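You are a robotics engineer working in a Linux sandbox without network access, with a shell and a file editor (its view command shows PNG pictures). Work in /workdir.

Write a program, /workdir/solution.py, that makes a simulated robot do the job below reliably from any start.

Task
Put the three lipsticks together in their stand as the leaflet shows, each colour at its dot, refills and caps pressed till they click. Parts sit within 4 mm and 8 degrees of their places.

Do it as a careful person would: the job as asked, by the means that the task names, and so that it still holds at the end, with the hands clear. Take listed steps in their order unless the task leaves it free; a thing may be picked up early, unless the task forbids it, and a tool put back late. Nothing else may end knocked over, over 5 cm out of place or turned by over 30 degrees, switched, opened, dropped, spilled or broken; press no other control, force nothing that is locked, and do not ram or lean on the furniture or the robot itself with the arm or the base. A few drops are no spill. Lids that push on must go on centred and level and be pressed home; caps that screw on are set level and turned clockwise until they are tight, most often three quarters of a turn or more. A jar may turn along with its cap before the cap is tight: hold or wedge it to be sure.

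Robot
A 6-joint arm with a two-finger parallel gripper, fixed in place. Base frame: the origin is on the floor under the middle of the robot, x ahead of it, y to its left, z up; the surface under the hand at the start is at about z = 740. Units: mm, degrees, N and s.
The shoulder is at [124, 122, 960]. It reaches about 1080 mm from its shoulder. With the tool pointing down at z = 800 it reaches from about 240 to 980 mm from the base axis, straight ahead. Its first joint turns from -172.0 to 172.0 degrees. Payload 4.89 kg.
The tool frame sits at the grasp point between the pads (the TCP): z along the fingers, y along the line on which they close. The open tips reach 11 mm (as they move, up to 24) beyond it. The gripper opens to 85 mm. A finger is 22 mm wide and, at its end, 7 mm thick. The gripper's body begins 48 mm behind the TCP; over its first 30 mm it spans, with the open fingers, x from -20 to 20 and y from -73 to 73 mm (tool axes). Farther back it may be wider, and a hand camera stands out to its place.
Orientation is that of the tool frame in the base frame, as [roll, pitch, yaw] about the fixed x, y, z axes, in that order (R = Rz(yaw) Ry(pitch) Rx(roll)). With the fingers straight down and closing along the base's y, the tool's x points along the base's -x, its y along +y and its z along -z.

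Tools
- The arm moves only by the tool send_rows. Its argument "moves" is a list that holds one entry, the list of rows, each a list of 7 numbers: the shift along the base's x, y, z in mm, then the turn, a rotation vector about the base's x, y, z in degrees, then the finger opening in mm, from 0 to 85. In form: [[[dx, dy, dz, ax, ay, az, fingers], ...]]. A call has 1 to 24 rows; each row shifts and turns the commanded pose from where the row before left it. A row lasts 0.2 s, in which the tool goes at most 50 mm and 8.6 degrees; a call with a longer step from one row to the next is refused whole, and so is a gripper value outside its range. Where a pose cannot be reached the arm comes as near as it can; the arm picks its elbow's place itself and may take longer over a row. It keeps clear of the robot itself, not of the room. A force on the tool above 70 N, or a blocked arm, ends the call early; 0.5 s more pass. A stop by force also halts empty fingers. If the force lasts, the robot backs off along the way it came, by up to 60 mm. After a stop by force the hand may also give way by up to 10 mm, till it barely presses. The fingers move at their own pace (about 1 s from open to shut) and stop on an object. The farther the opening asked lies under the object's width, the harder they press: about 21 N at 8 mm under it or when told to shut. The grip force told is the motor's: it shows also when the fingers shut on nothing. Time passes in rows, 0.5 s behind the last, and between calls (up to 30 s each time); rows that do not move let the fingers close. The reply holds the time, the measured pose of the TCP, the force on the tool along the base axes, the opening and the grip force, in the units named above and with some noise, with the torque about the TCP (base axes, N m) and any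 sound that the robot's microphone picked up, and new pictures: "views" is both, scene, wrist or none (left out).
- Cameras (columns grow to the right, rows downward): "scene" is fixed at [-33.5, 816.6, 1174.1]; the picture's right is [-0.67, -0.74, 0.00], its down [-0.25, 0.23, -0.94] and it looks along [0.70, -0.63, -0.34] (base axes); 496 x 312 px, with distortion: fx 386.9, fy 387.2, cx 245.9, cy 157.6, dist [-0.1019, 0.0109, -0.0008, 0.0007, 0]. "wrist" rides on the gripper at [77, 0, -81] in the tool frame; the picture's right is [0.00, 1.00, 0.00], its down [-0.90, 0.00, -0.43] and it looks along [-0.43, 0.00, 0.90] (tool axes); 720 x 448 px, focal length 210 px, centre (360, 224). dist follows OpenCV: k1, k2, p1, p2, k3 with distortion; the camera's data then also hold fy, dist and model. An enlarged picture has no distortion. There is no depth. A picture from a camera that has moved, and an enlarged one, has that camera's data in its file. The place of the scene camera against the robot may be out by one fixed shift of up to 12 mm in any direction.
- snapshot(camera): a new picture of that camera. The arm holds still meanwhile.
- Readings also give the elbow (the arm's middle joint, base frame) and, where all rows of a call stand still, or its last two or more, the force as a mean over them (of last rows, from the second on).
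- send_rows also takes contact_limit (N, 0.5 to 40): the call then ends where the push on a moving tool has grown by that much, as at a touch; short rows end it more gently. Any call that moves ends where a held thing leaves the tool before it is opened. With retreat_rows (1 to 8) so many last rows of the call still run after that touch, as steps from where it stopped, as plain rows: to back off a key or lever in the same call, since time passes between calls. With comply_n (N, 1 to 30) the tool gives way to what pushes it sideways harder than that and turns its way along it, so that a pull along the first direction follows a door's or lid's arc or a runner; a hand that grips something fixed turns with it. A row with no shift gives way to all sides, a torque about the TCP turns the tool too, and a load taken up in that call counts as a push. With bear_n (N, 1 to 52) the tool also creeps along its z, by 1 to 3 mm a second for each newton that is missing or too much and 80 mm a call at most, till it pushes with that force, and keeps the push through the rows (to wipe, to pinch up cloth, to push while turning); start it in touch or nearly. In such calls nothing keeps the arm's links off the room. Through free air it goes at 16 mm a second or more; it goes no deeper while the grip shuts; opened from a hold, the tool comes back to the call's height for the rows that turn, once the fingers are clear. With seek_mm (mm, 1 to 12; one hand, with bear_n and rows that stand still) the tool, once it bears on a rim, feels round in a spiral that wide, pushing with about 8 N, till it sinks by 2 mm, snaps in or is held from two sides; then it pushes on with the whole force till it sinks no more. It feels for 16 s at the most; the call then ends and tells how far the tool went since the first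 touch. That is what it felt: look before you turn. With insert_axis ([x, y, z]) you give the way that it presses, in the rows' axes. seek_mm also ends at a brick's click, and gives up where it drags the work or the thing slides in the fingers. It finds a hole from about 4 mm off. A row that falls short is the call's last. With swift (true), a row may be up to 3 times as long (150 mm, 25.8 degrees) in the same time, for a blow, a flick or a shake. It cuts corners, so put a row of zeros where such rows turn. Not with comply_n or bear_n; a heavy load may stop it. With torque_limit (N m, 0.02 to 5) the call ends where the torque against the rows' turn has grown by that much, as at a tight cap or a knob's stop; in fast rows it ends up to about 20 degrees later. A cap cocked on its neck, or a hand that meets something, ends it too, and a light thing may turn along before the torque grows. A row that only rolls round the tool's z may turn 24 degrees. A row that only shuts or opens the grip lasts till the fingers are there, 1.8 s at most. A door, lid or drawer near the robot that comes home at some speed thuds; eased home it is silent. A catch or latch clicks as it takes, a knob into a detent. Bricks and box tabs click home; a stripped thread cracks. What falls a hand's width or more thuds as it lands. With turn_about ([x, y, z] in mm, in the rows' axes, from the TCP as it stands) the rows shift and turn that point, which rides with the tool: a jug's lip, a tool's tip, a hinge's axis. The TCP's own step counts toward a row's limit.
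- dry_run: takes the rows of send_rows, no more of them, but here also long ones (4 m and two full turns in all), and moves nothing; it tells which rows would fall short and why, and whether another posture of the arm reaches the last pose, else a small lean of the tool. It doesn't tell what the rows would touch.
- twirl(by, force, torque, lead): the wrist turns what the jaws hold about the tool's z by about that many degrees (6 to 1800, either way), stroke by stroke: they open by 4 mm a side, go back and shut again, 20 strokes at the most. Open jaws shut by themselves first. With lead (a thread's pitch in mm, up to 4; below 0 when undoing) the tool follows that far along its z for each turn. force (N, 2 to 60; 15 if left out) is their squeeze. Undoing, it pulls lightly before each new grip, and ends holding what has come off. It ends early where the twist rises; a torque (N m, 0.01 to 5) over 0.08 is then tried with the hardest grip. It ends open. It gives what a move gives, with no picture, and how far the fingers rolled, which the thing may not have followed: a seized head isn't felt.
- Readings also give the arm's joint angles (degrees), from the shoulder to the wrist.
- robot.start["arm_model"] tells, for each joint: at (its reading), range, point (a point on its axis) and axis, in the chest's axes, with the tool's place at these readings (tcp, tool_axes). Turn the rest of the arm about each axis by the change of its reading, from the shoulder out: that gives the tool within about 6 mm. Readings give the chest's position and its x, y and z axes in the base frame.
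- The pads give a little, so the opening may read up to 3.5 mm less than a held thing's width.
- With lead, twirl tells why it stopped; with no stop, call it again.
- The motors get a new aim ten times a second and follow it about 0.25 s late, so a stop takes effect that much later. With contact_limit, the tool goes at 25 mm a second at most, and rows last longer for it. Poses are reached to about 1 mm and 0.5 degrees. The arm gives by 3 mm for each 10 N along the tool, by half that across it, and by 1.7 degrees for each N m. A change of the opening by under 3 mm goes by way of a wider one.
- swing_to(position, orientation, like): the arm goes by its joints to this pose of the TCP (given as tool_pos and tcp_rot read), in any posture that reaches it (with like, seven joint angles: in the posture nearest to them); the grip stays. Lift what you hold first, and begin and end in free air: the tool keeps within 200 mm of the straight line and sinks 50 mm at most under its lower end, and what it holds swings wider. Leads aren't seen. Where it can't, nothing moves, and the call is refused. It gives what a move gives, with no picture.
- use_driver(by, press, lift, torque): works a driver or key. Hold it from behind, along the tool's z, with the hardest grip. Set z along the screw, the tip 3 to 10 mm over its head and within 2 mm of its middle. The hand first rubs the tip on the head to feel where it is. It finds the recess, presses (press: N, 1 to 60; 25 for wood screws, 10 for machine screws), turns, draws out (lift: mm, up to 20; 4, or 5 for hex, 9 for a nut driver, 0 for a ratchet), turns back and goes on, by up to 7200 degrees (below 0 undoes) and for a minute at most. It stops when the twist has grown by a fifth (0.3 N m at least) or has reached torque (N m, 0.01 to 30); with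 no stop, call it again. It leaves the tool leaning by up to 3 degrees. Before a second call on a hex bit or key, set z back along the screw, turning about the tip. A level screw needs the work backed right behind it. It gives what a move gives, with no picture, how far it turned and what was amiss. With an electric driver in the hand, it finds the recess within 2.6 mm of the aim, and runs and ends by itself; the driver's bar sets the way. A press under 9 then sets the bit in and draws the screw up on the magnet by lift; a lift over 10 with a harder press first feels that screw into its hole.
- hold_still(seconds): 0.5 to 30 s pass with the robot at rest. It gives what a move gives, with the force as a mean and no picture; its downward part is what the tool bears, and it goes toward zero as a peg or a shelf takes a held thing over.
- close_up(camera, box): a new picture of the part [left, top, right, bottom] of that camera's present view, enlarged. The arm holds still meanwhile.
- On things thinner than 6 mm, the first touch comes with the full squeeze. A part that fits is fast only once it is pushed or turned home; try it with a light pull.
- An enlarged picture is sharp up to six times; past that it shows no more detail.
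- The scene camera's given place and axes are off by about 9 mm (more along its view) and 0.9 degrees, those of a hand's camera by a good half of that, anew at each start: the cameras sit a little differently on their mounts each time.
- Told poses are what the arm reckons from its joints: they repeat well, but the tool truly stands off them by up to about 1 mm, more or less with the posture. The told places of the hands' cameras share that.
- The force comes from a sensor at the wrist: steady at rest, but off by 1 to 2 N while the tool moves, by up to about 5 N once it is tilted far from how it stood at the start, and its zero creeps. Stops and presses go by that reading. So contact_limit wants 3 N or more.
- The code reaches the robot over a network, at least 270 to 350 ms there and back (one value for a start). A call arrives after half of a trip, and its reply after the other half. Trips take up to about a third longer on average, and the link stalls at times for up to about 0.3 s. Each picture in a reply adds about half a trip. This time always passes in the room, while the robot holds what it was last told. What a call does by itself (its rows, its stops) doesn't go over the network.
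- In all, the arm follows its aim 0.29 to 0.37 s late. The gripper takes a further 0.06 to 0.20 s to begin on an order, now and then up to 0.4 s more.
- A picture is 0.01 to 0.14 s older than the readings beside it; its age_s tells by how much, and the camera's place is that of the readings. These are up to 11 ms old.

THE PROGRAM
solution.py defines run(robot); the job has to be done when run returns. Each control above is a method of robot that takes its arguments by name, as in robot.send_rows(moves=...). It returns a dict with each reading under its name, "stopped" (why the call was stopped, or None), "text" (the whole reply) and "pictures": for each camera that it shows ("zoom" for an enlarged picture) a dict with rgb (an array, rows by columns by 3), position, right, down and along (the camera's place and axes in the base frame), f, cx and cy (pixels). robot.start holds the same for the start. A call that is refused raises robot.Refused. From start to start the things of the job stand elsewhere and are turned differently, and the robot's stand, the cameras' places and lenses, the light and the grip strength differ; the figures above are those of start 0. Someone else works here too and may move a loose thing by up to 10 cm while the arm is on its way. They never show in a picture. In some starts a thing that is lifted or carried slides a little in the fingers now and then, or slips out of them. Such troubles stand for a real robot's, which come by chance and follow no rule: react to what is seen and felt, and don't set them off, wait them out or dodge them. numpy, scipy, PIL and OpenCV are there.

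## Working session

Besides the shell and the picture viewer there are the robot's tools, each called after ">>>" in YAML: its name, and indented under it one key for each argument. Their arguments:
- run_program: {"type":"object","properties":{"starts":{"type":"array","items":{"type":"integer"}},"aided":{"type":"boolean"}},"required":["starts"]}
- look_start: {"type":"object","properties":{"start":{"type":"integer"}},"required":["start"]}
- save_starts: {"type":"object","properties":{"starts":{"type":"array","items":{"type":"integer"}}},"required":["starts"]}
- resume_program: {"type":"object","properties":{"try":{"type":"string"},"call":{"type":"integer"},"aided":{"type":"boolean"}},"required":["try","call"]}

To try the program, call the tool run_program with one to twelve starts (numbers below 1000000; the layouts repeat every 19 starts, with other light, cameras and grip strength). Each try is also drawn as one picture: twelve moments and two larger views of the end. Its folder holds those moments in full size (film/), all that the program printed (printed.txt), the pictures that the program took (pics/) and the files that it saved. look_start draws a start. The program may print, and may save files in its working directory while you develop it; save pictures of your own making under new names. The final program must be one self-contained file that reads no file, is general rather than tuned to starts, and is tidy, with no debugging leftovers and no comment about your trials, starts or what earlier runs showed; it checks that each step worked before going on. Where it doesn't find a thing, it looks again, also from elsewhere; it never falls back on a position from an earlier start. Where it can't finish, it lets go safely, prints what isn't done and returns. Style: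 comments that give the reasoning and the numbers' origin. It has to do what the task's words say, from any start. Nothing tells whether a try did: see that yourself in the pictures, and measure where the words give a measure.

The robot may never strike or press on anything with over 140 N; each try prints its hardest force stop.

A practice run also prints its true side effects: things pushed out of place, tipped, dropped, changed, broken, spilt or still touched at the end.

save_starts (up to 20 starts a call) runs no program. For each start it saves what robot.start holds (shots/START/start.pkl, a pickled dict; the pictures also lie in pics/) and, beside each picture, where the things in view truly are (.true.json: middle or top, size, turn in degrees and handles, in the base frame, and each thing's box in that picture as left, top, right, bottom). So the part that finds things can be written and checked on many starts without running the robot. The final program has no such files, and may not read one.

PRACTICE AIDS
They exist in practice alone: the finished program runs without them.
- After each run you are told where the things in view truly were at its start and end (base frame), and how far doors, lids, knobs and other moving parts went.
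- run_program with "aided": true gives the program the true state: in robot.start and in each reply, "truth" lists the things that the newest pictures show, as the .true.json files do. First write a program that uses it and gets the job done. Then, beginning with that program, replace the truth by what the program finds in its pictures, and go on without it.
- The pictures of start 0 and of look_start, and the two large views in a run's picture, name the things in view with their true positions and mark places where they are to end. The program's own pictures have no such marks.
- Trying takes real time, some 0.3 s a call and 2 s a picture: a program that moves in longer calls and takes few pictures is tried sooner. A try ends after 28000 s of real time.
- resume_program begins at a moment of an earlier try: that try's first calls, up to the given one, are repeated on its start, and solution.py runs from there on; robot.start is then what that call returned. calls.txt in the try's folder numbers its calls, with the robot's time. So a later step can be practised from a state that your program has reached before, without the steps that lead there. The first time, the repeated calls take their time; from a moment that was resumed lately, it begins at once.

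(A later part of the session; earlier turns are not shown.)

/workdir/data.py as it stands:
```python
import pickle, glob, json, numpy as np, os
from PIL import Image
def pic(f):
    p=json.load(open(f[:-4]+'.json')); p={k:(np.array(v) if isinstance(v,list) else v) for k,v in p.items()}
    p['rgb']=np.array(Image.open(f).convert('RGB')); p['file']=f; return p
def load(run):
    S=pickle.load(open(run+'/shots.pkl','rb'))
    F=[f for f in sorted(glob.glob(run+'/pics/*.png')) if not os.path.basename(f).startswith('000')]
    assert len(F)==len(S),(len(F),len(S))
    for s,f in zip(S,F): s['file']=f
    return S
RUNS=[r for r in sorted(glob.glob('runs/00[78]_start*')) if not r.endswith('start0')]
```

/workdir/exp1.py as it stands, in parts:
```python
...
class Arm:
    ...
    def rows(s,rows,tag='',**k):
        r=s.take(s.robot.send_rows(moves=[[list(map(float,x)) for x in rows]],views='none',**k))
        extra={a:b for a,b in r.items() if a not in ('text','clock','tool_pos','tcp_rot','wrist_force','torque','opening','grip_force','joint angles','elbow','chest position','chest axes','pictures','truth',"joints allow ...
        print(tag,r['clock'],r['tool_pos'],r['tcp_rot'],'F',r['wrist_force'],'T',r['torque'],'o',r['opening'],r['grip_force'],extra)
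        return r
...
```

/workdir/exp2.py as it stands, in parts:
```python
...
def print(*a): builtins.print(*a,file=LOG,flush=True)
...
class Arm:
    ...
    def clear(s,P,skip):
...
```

```bash
mkdir -p /workdir/src; cd /workdir; cat > src/a_head.py <<'E'
"""Puts three lipsticks together in their stand: cases, then refills, then caps.

Every thing is found by matching a model of its outline and its colours to pictures of the
hand camera.  Each part is looked at again just before it is gripped and just before it goes in,
and each step is checked by feel and by sight.  Units are mm, degrees and N.
"""
import itertools
from dataclasses import dataclass, field

import cv2
import numpy as np
from scipy import ndimage
from scipy.optimize import least_squares
from scipy.spatial.transform import Rotation

# ---------------------------------------------------------------------------------------------
# The things.  Their sizes were measured on enlarged pictures of the product.
# ---------------------------------------------------------------------------------------------
TABLE = 740.0
FLOORS = (TABLE, TABLE + 4)          # a part stands on the table or on a tray's floor
RACK_TOP = TABLE + 22                # the rack hides the lowest 18 mm of a refill
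STAND_TOP = TABLE + 24
STAND_HALF = (90.0, 35.0)
DOT_RADIUS, DOT_PITCH = 7.0, 55.0
DOT_Y, HOLE_Y = -22.0, 4.4           # the two rows, across the stand from its middle
LEAFLET_HALF, LEAFLET_SLOPE = 210.0, 320.0
LEAFLET_RISE = np.array([0.56, 0.0, 0.83])   # up its face: it leans back by 34 degrees
COLOURS = ('purple', 'orange', 'red')        # as the leaflet lists them
PAINTS = COLOURS + ('gold', 'grey', 'wood', 'black')
UP = np.array([0.0, 0.0, 1.0])


@dataclass(frozen=True)
class Shape:
    """A turned part.  Heights count from its foot; the paint 'own' is the part's colour."""
    height: float
    radius: float
    walls: tuple      # (from, to, radius): straight flanks
    rings: tuple      # (height, radius): rims and changes of colour, seen on the near side
    ends: tuple       # (height, radius) of the foot's and the top's rim, seen all round
    coat: tuple       # (height, radius, paint) on the flank
    lid: tuple        # (height, radius, paint) on the top face
    tips: float       # where the finger tips take it: clear of what it is pushed into
    seat: float       # z of its foot when it is home
    mouth: float      # z at which its foot meets the stand or the part below it


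SHAPES = {
    'case': Shape(36, 11, walls=((2, 34, 11),), rings=((0.8, 11), (30.7, 11), (34.3, 11)),
                  ends=((0.8, 11), (35.2, 11)),
                  coat=((4, 11, 'own'), (13, 11, 'own'), (20, 11, 'own'), (27, 11, 'own')),
                  lid=((36, 9.5, 'own'),), tips=22, seat=TABLE + 8, mouth=STAND_TOP),
    'refill': Shape(66, 8, walls=((1, 48, 8), (52, 60, 6)), rings=((0.3, 8), (26.2, 8), (50, 6)),
                    ends=((0.3, 8), (48.5, 8)),
                    coat=((22, 8, 'black'), (32, 8, 'gold'), (42, 8, 'gold'), (55, 6, 'own'),
                          (61, 5.5, 'own')),
                    lid=((64, 2.5, 'own'),), tips=33, seat=TABLE + 16, mouth=TABLE + 44),
    'cap': Shape(45, 11, walls=((1, 43, 11),), rings=((0.3, 11), (6.7, 11), (41.5, 11)),
                 ends=((0.3, 11), (43.8, 11)),
                 coat=((3.4, 11, 'gold'), (16, 11, 'grey'), (24, 11, 'grey'), (32, 11, 'grey')),
                 lid=((45, 6.5, 'gold'),), tips=24, seat=TABLE + 44.5, mouth=TABLE + 82),
}


@dataclass(eq=False)
class Part:
    kind: str
    colour: str                      # 'clear' for a cap
    foot: np.ndarray                 # the middle of its lower end
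    axis: np.ndarray = field(default_factory=UP.copy)
    score: float = 0.0

    @property
    def shape(self):
        return SHAPES[self.kind]

    @property
    def middle(self):
        return self.foot + self.axis * self.shape.height / 2

    @property
    def upright(self):
        return self.axis[2] > 0.9


def unit(v):
    return v / np.maximum(np.linalg.norm(v, axis=-1, keepdims=True), 1e-9)


def ramp(x, start, end):
    """0 at start and 1 at end, level beyond them."""
    return np.clip((x - start) / (end - start), 0, 1)


def turn(yaw):
    """The matrix, or the matrices, of a turn about z."""
    return Rotation.from_rotvec(np.multiply.outer(yaw, UP), degrees=True).as_matrix()


def grid(*ranges):
    return np.stack(np.meshgrid(*ranges, indexing='ij'), -1).reshape(-1, len(ranges))


def at_height(xy, z):
    xy = np.asarray(xy, float)[..., :2]
    return np.concatenate([xy, np.broadcast_to(z, xy.shape[:-1])[..., None]], -1)
E
cat > src/b_view.py <<'E'


# ---------------------------------------------------------------------------------------------
# Pictures, and how well a model matches them
# ---------------------------------------------------------------------------------------------
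def camera_axes(picture):
    """The picture's right, down and along as the columns of a true rotation."""
    u, _, vt = np.linalg.svd(np.array([picture[k] for k in ('right', 'down', 'along')], float).T)
    return u @ vt


def tints(rgb):
    """log(red / green) and log(green / blue): they do not change with the exposure."""
    log = np.log(cv2.GaussianBlur(rgb.astype(np.float32), (0, 0), 0.8) + 6)
    return log[..., :2] - log[..., 1:]


def white_from_table(rgb):
    """A camera's colour cast, roughly: the table is the largest yellowish thing in view."""
    tint = tints(rgb)[rgb.max(2) > 45]
    if len(tint) == 0:
        return np.zeros(2)
    yellowest = tint[tint[:, 1] > np.percentile(tint[:, 1], 85) - 0.1]
    return np.median(yellowest, 0) - (0.12, 0.26)    # the wood's tint against white marble


class View:
    """A picture without distortion, its camera, and where in it the fingers hide nothing."""

    def __init__(self, picture, white, mount_error=np.zeros(6), clear=None):
        self.rgb = np.asarray(picture['rgb'])
        self.told = np.array(picture['position'], float), camera_axes(picture)
        self.f = float(picture['f'])
        self.centre = np.array([picture['cx'], picture['cy']]) - 0.5   # pixels count from corners
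        self.clear = np.ones(self.rgb.shape[:2], np.float32) if clear is None else clear
        self.correct(mount_error)
        self.set_white(white)
        self._edges = {}

    def correct(self, mount_error):
        """Takes the camera to be off its told place by a shift and a turn, in its own axes."""
        eye, axes = self.told
        self.eye = eye + axes @ mount_error[:3]
        self.axes = axes @ Rotation.from_rotvec(mount_error[3:], degrees=True).as_matrix()

    def set_white(self, white):
        """Rates each pixel from 0 to 1 for each of PAINTS; the bounds lie between measured tints."""
        a, b = np.moveaxis(tints(self.rgb) - np.float32(white), 2, 0)
        hue, chroma = np.degrees(np.arctan2(b, a)), np.hypot(a, b)

        def hues(low, high):
            return ramp(hue, low - 4, low + 4) * ramp(hue, high + 4, high - 4)

        vivid = ramp(chroma, 0.36, 0.52)
        light = self.rgb.max(2) / max(np.percentile(self.rgb.max(2), 80), 1)
        self.paints = np.stack([
            vivid * hues(-95, -22), vivid * hues(28, 63), vivid * hues(-22, 28),
            vivid * hues(63, 100), ramp(chroma, 0.19, 0.10),
            ramp(chroma, 0.08, 0.16) * ramp(chroma, 0.65, 0.5) * hues(45, 90),
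            ramp(light, 0.4, 0.25) * (1 - vivid)], -1).astype(np.float32)

    def project(self, points):
        q = (points - self.eye) @ self.axes
        return q[..., :2] / np.maximum(q[..., 2:], 1e-3) * self.f + self.centre

    def rays(self, pixels):
        return at_height((pixels - self.centre) / self.f, 1.0) @ self.axes.T

    def ground(self, pixels, z):
        """Where the pixels' rays meet the height z."""
        ray = self.rays(pixels)
        return self.eye + ray * (z - self.eye[2]) / ray[..., 2:]

    def scale(self, point):
        """Pixels for each mm at that point."""
        return self.f / max((point - self.eye) @ self.axes[:, 2], 30)

    def edges(self, blur):
        """Each pixel's edge direction (as a doubled angle), of length near 1 on any clear edge.

        Dividing by the contrast nearby makes faint edges, such as a clear cap's, count like
        strong ones, and keeps the peak on the edge's middle.
        """
        blur = 2 ** (np.round(2 * np.log2(np.clip(blur, 1, 16))) / 2)    # few sizes: each is kept
        if blur not in self._edges:
            log = cv2.GaussianBlur(np.log(self.rgb.astype(np.float32) + 20), (0, 0), blur)
            log = 2 * log - log.mean(2, keepdims=True)    # colour counts twice against shading
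            dy, dx = np.gradient(log * np.float32(blur), axis=(0, 1))
            xx, xy, yy = (dx * dx).mean(2), (dx * dy).mean(2), (dy * dy).mean(2)
            # 0.03 is above the grain of the wood and of the camera.
            norm = self.clear / (3 * cv2.GaussianBlur(xx + yy, (0, 0), 2 * blur) + 0.03 ** 2)
            self._edges[blur] = np.dstack([(yy - xx) * norm, -2 * xy * norm, self.clear])
        return self._edges[blur]

    def edge_match(self, points, tangents, blur):
        """For each point: how much of an edge runs along its tangent, and whether it is in view."""
        uv = self.project(points)
        du, dv = np.moveaxis(unit(self.project(points + 0.1 * tangents) - uv), -1, 0)
        uv = np.clip(uv, -9, 9999).astype(np.float32)
        seen = cv2.remap(self.edges(blur), uv[..., 0], uv[..., 1], cv2.INTER_LINEAR)
        return seen[..., 0] * (du * du - dv * dv) + seen[..., 1] * 2 * du * dv, seen[..., 2]

    def paint_match(self, points, paints):
        """For each point: how well it shows its paint, and whether it is in view."""
        u, v = np.moveaxis(np.rint(np.clip(self.project(points), -9, 9999)).astype(int), -1, 0)
        rows, columns = self.clear.shape
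        inside = (u >= 0) & (u < columns) & (v >= 0) & (v < rows)
        u, v = u * inside, v * inside
        seen = inside * self.clear[v, u]
        return self.paints[v, u, paints] * seen, seen


def mean_match(matches, least):
    """The weighted mean over (match, seen, weight) of several views, for each pose tried.

    A pose of which less than `least` of one whole view is seen loses in proportion.
    """
    total = sum((match * weight).sum(-1) for match, _, weight in matches)
    seen = sum((seen * weight).sum(-1) for _, seen, weight in matches)
    whole = np.max([np.broadcast_to(w, m.shape).sum(-1) for m, _, w in matches], 0)
    return total / np.maximum(seen, least * whole + 1e-6)


def climb(score, start, steps, levels):
    """Pattern search for the best score near start.  score(poses, size) is told the step's size."""
    pose = np.array(start, float)
    pattern = grid(*[(0, -s, s) if s else (0,) for s in steps])
    for level in range(levels):
        size = 0.5 ** level
        for _ in range(6):
            values = score(pose + pattern * size, size)
            best = int(np.argmax(values))
            pose = pose + pattern[best] * size
            if best == 0:
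                break
    return pose, float(values[best])


def peaks(poses, values, apart, count):
    """The best poses that lie at least `apart` from each other in x and y."""
    found, values = [], np.array(values, float)
    while len(found) < count and values.max() > -np.inf:
        found.append(poses[np.argmax(values)])
        values[np.linalg.norm(poses[:, :2] - found[-1][:2], axis=1) < apart] = -np.inf
    return found
E
cat > src/c_leaf.py <<'E'


# ---------------------------------------------------------------------------------------------
# The leaflet.  Its pose is the middle of its foot line and the yaw from its front to its back.
# ---------------------------------------------------------------------------------------------
def on_leaflet(across, up):
    across, up = np.broadcast_arrays(across, up)
    return np.multiply.outer(across, (0, 1, 0)) + np.multiply.outer(up, LEAFLET_RISE)


def placed(poses, points, z):
    """Points given in a thing's own axes, for each of its poses (x, y, yaw)."""
    return at_height(poses, z)[:, None] + points @ turn(poses[:, 2]).transpose(0, 2, 1)


def leaflet_paint(views, poses):
    """Paper inside the outline and wood outside it; a wall has no wood at its sides."""
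    along, up = np.linspace(-185, 185, 6), np.linspace(25, 125, 3)
    pairs = [(on_leaflet(along, 20), on_leaflet(along, 0) - (20, 0, 0))]
    pairs += [(on_leaflet(s * (LEAFLET_HALF - 20), up), on_leaflet(s * (LEAFLET_HALF + 20), up))
              for s in (-1, 1)]
    paper, wood = (placed(poses, np.vstack(p), TABLE) for p in zip(*pairs))
    total = 0
    for view in views:
        is_paper, seen = view.paint_match(paper, PAINTS.index('grey'))
        is_wood, seen_too = view.paint_match(wood, PAINTS.index('wood'))
        total += (is_paper * is_wood - 0.3 * seen * seen_too).mean(1)
    return total


def leaflet_edges(views, poses, blur):
    along, up = np.linspace(-200, 200, 24), np.linspace(10, LEAFLET_SLOPE - 10, 18)
    lines = [(on_leaflet(along, v), (0, 1, 0)) for v in (0, LEAFLET_SLOPE)]
    lines += [(on_leaflet(s * LEAFLET_HALF, up), LEAFLET_RISE) for s in (-1, 1)]
    own = np.vstack([line for line, _ in lines])
    points = placed(poses, own, TABLE)
    tangents = placed(poses, own + np.vstack([0 * p + t for p, t in lines]), TABLE) - points
    middle = points[0].mean(0)
    return mean_match([(*v.edge_match(points, tangents, blur * v.scale(middle)), 1.0)
                       for v in views], 0.8)


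def find_leaflet(views):
    """The leaflet's likeliest pose anywhere in front of the arm, and how well its outline fits."""
    places = grid(np.arange(0, 1250, 25.0), np.arange(-1200, 1200, 25.0))
    places = places[np.abs(np.linalg.norm(places - ARM_AXIS, axis=1) - 850) < 400]
    bearing = np.degrees(np.arctan2(*(places - ARM_AXIS).T[::-1]))
    poses = [np.column_stack([places, bearing + skew]) for skew in range(-60, 61, 6)]
    values = np.concatenate([leaflet_paint(views, p) for p in poses])
    fits = []
    for pose in peaks(np.vstack(poses), values, 40, 6):
        pose, fit = climb(lambda p, size: leaflet_edges(views, p, 12 * size)
                          + 0.3 * leaflet_paint(views, p) / len(views), pose, (12, 12, 3), 4)
        fits.append((fit, pose))
    fit, pose = max(fits, key=lambda f: f[0])
    return pose, fit
E
cat > build.sh <<'E'
#!/bin/bash
cd /workdir; cat src/[a-z]_*.py > sol.py
E
chmod +x build.sh; echo "ARM_AXIS = np.array([60.0, 0.0])" > src/z_tmp.py; ./build.sh
cat > tl.py <<'E'
import pickle, sys, time, json, glob
from sol import *
from PIL import Image
def undist(p):
    if 'dist' not in p: return p
    K=np.array([[p['f'],0,p['cx']-.5],[0,p['fy'],p['cy']-.5],[0,0,1]]); K2=K.copy(); K2[1,1]=p['f']
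    q=dict(p); q['rgb']=cv2.undistort(p['rgb'],K,np.array(p['dist']),None,K2); return q
def draw(v,P,col=(0,255,0),im=None):
    im=v.rgb.copy() if im is None else im
    for u in v.project(P).reshape(-1,2):
        if np.abs(u).max()<5000: cv2.circle(im,tuple(int(round(x)) for x in u),1,col,-1)
    return im
if __name__=='__main__':
  ims=[]
  for s in map(int,sys.argv[1:]):
    st=pickle.load(open(f'shots/{s}/start.pkl','rb')); t=time.time()
    ps=undist(st['pictures']['scene']); pw=st['pictures']['wrist']; clear=np.ones((448,720),np.float32); clear[265:,:300]=0; clear[265:,420:]=0; clear[390:]=0
    V=[View(ps,white_from_table(ps['rgb'])),View(pw,white_from_table(pw['rgb']),clear=clear)]
    pose,fit=find_leaflet(V[:1])
    T=[t for f in glob.glob(f'shots/{s}/pics/*.true.json') for t in json.load(open(f))['things'] if 'stand' in t['name']]
    print(s,s%19,pose.round(),round(fit,2),((np.array(T[0]['centre'])-at_height(pose,740))@turn(pose[2]))[:2].round() if T else None,round(time.time()-t,1))
    P=placed(pose[None],np.vstack([on_leaflet(np.linspace(-210,210,30),v) for v in (0,320)]+[on_leaflet(u,np.linspace(0,320,20)) for u in (-210,210)]),740)
    ims.append(cv2.resize(draw(V[0],P),(372,234),interpolation=cv2.INTER_AREA))
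  while len(ims)%4: ims.append(ims[0]*0)
  Image.fromarray(np.vstack([np.hstack(ims[i:i+4]) for i in range(0,len(ims),4)])).save('v/a.png')
E
python3 tl.py $(seq 0 18)
```

```text
0 0 [809. 342.  -3.] 0.51 [-280. -109.] 0.4
1 1 [765. 174.  -4.] 0.42 [-191.   10.] 0.4
2 2 [908. 431.  -0.] 0.29 [-520.  208.] 0.4
3 3 [755. -90.   8.] 0.43 [-146.   13.] 0.4
4 4 [813. 300. -15.] 0.6 [-131. -118.] 0.4
5 5 [830. 360.  -6.] 0.54 [-160.  -32.] 0.4
6 6 [333. 704.  88.] 0.47 [-180. -143.] 0.4
7 7 [ 758. -293.   -1.] 0.43 [-258.  -52.] 0.4
8 8 [740. 253.  -4.] 0.59 [-193.   69.] 0.4
9 9 [734. 235.   6.] 0.38 [-149.    0.] 0.4
10 10 [678. 656.  49.] 0.45 [-286.   53.] 0.4
11 11 [769. 362.  -0.] 0.41 [-209.  -37.] 0.4
12 12 [778. 350.  10.] 0.31 [-203.  -27.] 0.3
13 13 [794. 209.  -0.] 0.47 [-233.  -53.] 0.3
14 14 [801.   6.  11.] 0.34 [-124.  -11.] 0.3
15 15 [710. 244.  -4.] 0.49 [-119.  -72.] 0.3
16 16 [748. 246.  -4.] 0.4 [-181.  -56.] 0.3
17 17 [748. 401.   1.] 0.56 [-136.  -64.] 0.4
18 18 [715. 257.   5.] 0.39 [-147.  -89.] 0.4
```

View /workdir/v/a.png

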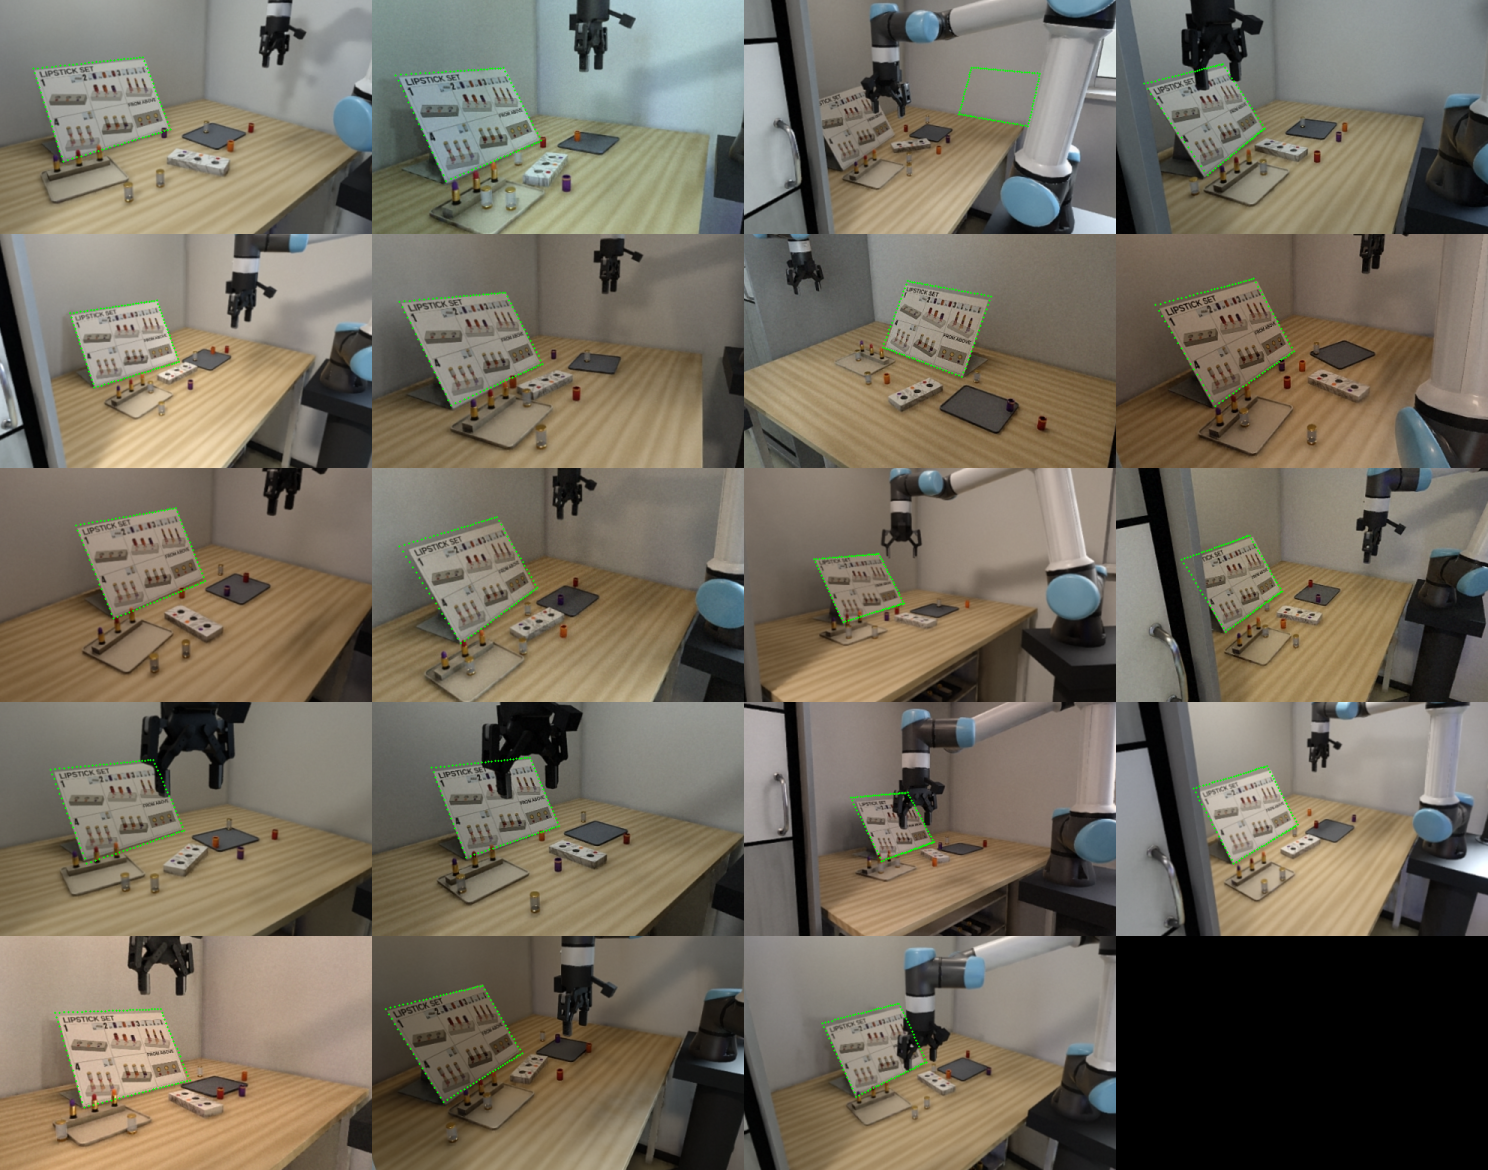

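```bash
cd /workdir; cat > dev.py <<'E'
import pickle, time, numpy as np
from sol import *
from data import load, pic, RUNS
from tl import draw, undist
from PIL import Image
CAL=pickle.load(open('calib.pkl','rb'))
def mask(p,pos,R,opening):
    v=View.__new__(View); eye=np.array(p['position']); ax=camera_axes(p)
    px=np.stack(np.meshgrid(np.arange(720),np.arange(448)),-1)-[p['cx']-.5,p['cy']-.5]
    ray=at_height(px/p['f'],1.)@ax.T@R; e=(eye-pos)@R; hid=np.zeros((448,720),bool)
    for x in (13,-13):
        t=(x-e[0])/np.minimum(ray[...,0],-1e-6); y=e[1]+t*ray[...,1]; z=e[2]+t*ray[...,2]
        hid|=(z<26)&(np.abs(y)>opening/2-1)&(np.abs(y)<opening/2+45)|(z<-40)
    return (~hid).astype(np.float32)
def white(run):
    S=load(run); s=[s for s in S if s['tag'] in('centre','top')][0]; return white_from_table(pic(s['file'])['rgb'])
def view(s,w,X=np.zeros(6)):
    p=pic(s['file']); return View(p,w,X[:6],mask(p,s['pos'],s['R'],s['opening']))
def sheet(ims,cols,scale,out='v/a.png'):
    ims=[cv2.resize(i,None,fx=scale,fy=scale,interpolation=cv2.INTER_AREA) for i in ims]
    while len(ims)%cols: ims.append(ims[0]*0)
    Image.fromarray(np.vstack([np.hstack(ims[i:i+cols]) for i in range(0,len(ims),cols)])).save(out)
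E
cat > t.py <<'E'
from dev import *
ims=[]
for run in RUNS:
    S=load(run); l=[t for t in S[-1]['T'] if 'leaflet' in t['name']][0]; yaw=l['yaw']+90; foot=np.array(l['centre'])-turn(yaw)@[96.5,0,0]
    for tag in ('pano','centre'):
        s=[s for s in S if s['tag']==tag][0]; v=view(s,white_from_table(pic(s['file'])['rgb']),CAL[run][0])
        pose,fit=find_leaflet([v]); print(run[5:],tag,pose.round(),round(fit,2),'err',((at_height(pose,0)-foot)@turn(yaw))[:2].round(1),round(pose[2]-yaw,1))
        P=placed(pose[None],np.vstack([on_leaflet(np.linspace(-210,210,30),v) for v in (0,320)]+[on_leaflet(u,np.linspace(0,320,20)) for u in (-210,210)]),740)
        if tag=='pano': ims.append(draw(v,P))
sheet(ims,3,.6)
E
python3 t.py
```

```text
007_start2 pano [975. 198.  -3.] 0.13 err [-645.2 -642. ] -99.1
007_start2 centre [274. 776.  96.] 0.59 err [ 2.9 -5.7] -0.0
007_start7 pano [ 759. -286.   -0.] 0.47 err [ 4.5 -2.5] -0.2
007_start7 centre [ 758. -274.   -0.] 0.53 err [ 3.5 10. ] -0.2
008_start10 pano [603. 628.  54.] 0.53 err [-17.3  -1.9] 1.2
008_start10 centre [ 118. 1029.  135.] 0.34 err [ 10.8 627.2] 82.2
008_start14 pano [566. 596.  90.] 0.36 err [-187.7  654. ] 80.9
008_start14 centre [856. -17.   9.] 0.48 err [2.9 3.7] -0.2
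008_start17 pano [728. 431.   6.] 0.5 err [5.5 4.5] -0.0
008_start17 centre [725. 425.   6.] 0.54 err [ 1.9 -1.1] -0.4
008_start3 pano [760. -53.   9.] 0.42 err [ 4.9 -2.7] 0.0
008_start3 centre [756. -41.   9.] 0.55 err [2.9 9.8] -0.0
008_start4 pano [800. 303. -12.] 0.54 err [ 4.3 -0.8] 0.9
008_start4 centre [797. 303. -12.] 0.51 err [ 1.4 -1.4] 0.6
008_start5 pano [803. 376.  -2.] 0.56 err [3.4 2.3] 0.4
008_start5 centre [802. 371.  -2.] 0.57 err [ 3.1 -3.3] -0.4
008_start6 pano [330. 732.  86.] 0.37 err [ 2.5 -3.1] -0.2
008_start6 centre [316. 734.  86.] 0.49 err [ 3.5 11.5] 0.0
```

View /workdir/v/a.png

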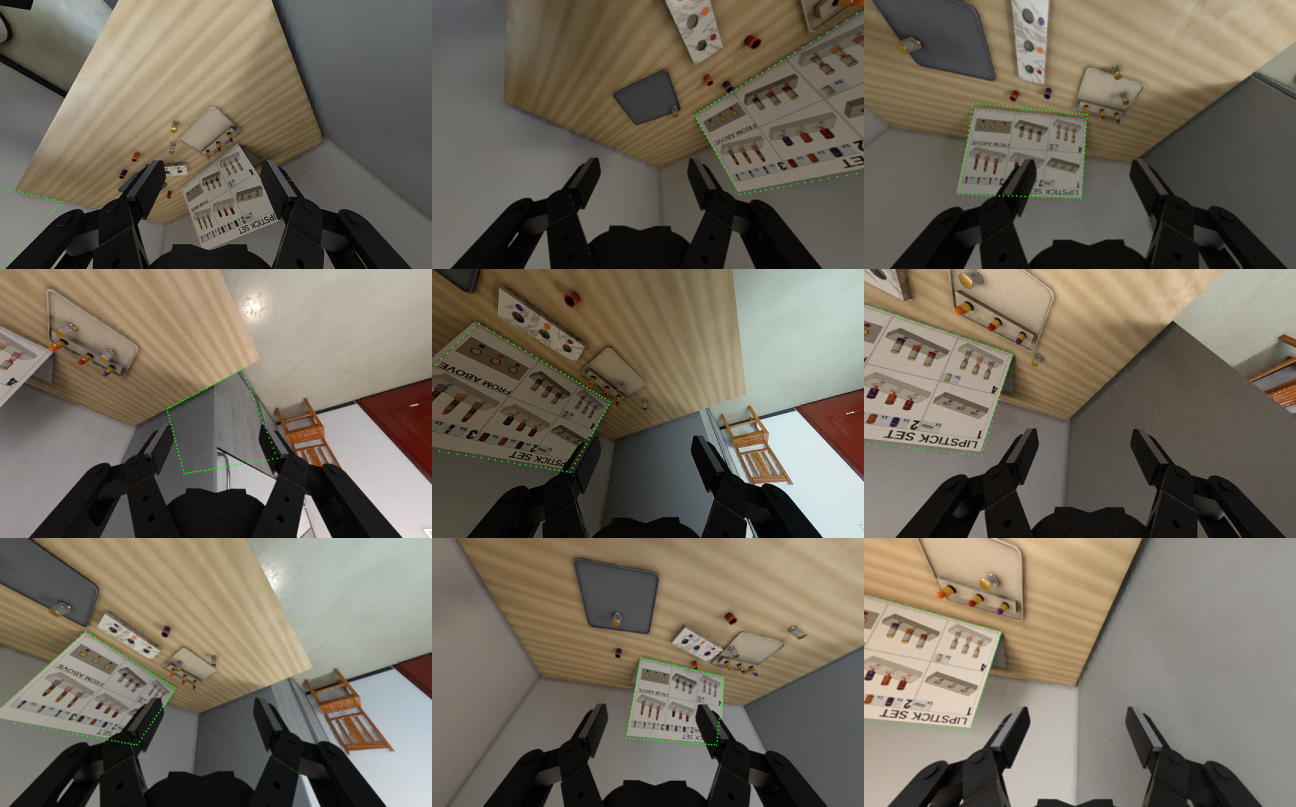

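```bash
cd /workdir; cat > t.py <<'E'
from dev import *
import sol
for run in RUNS:
    S=load(run); l=[t for t in S[-1]['T'] if 'leaflet' in t['name']][0]; yaw=l['yaw']+90; foot=np.array(l['centre'])-turn(yaw)@[96.5,0,0]
    V=[view(s,white(run),CAL[run][0]) for s in S if s['tag'] in('pano','centre')]
    def sc(X,size):
        out=[]
        for x in X:
            sol.LEAFLET_HALF,sol.LEAFLET_SLOPE=x[3],x[4]; sol.LEAFLET_RISE=np.array([np.sin(np.radians(x[5])),0,np.cos(np.radians(x[5]))])
            out.append(leaflet_edges(V,x[None,:3],8*size)[0])
        return np.array(out)
    x=np.r_[foot[:2],yaw,210,320,34]
    for it in range(2):
        x,f=climb(sc,x,(3,3,0,4,0,0),3); x,f=climb(sc,x,(3,0,1,0,6,1),3)
    print(run[5:],round(f,2),((at_height(x,0)-foot)@turn(yaw))[:2].round(1),round(x[2]-yaw,1),x[3:].round(1))
E
python3 t.py
```

```text
007_start2 0.68 [ 3.7 -0.4] 0.2 [212.  297.5  29.5]
007_start7 0.62 [4.5 2.2] -0.5 [216.  306.5  31.5]
008_start10 0.59 [ 5.  -2.8] 0.5 [216.  309.5  32. ]
008_start14 0.5 [ 3. -5.] -0.5 [213.  273.5  32.2]
008_start17 0.58 [3.1 0.4] 0.0 [213.  308.   31.5]
008_start3 0.55 [ 3.7 -5.1] 1.5 [214.  305.   30.2]
008_start4 0.58 [2.2 3.6] 0.5 [214. 314.  34.]
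008_start5 0.57 [3.6 5.4] -1.0 [213.  305.   29.5]
008_start6 0.65 [ 2.5 -3.6] 0.0 [211.  311.   33.5]
```

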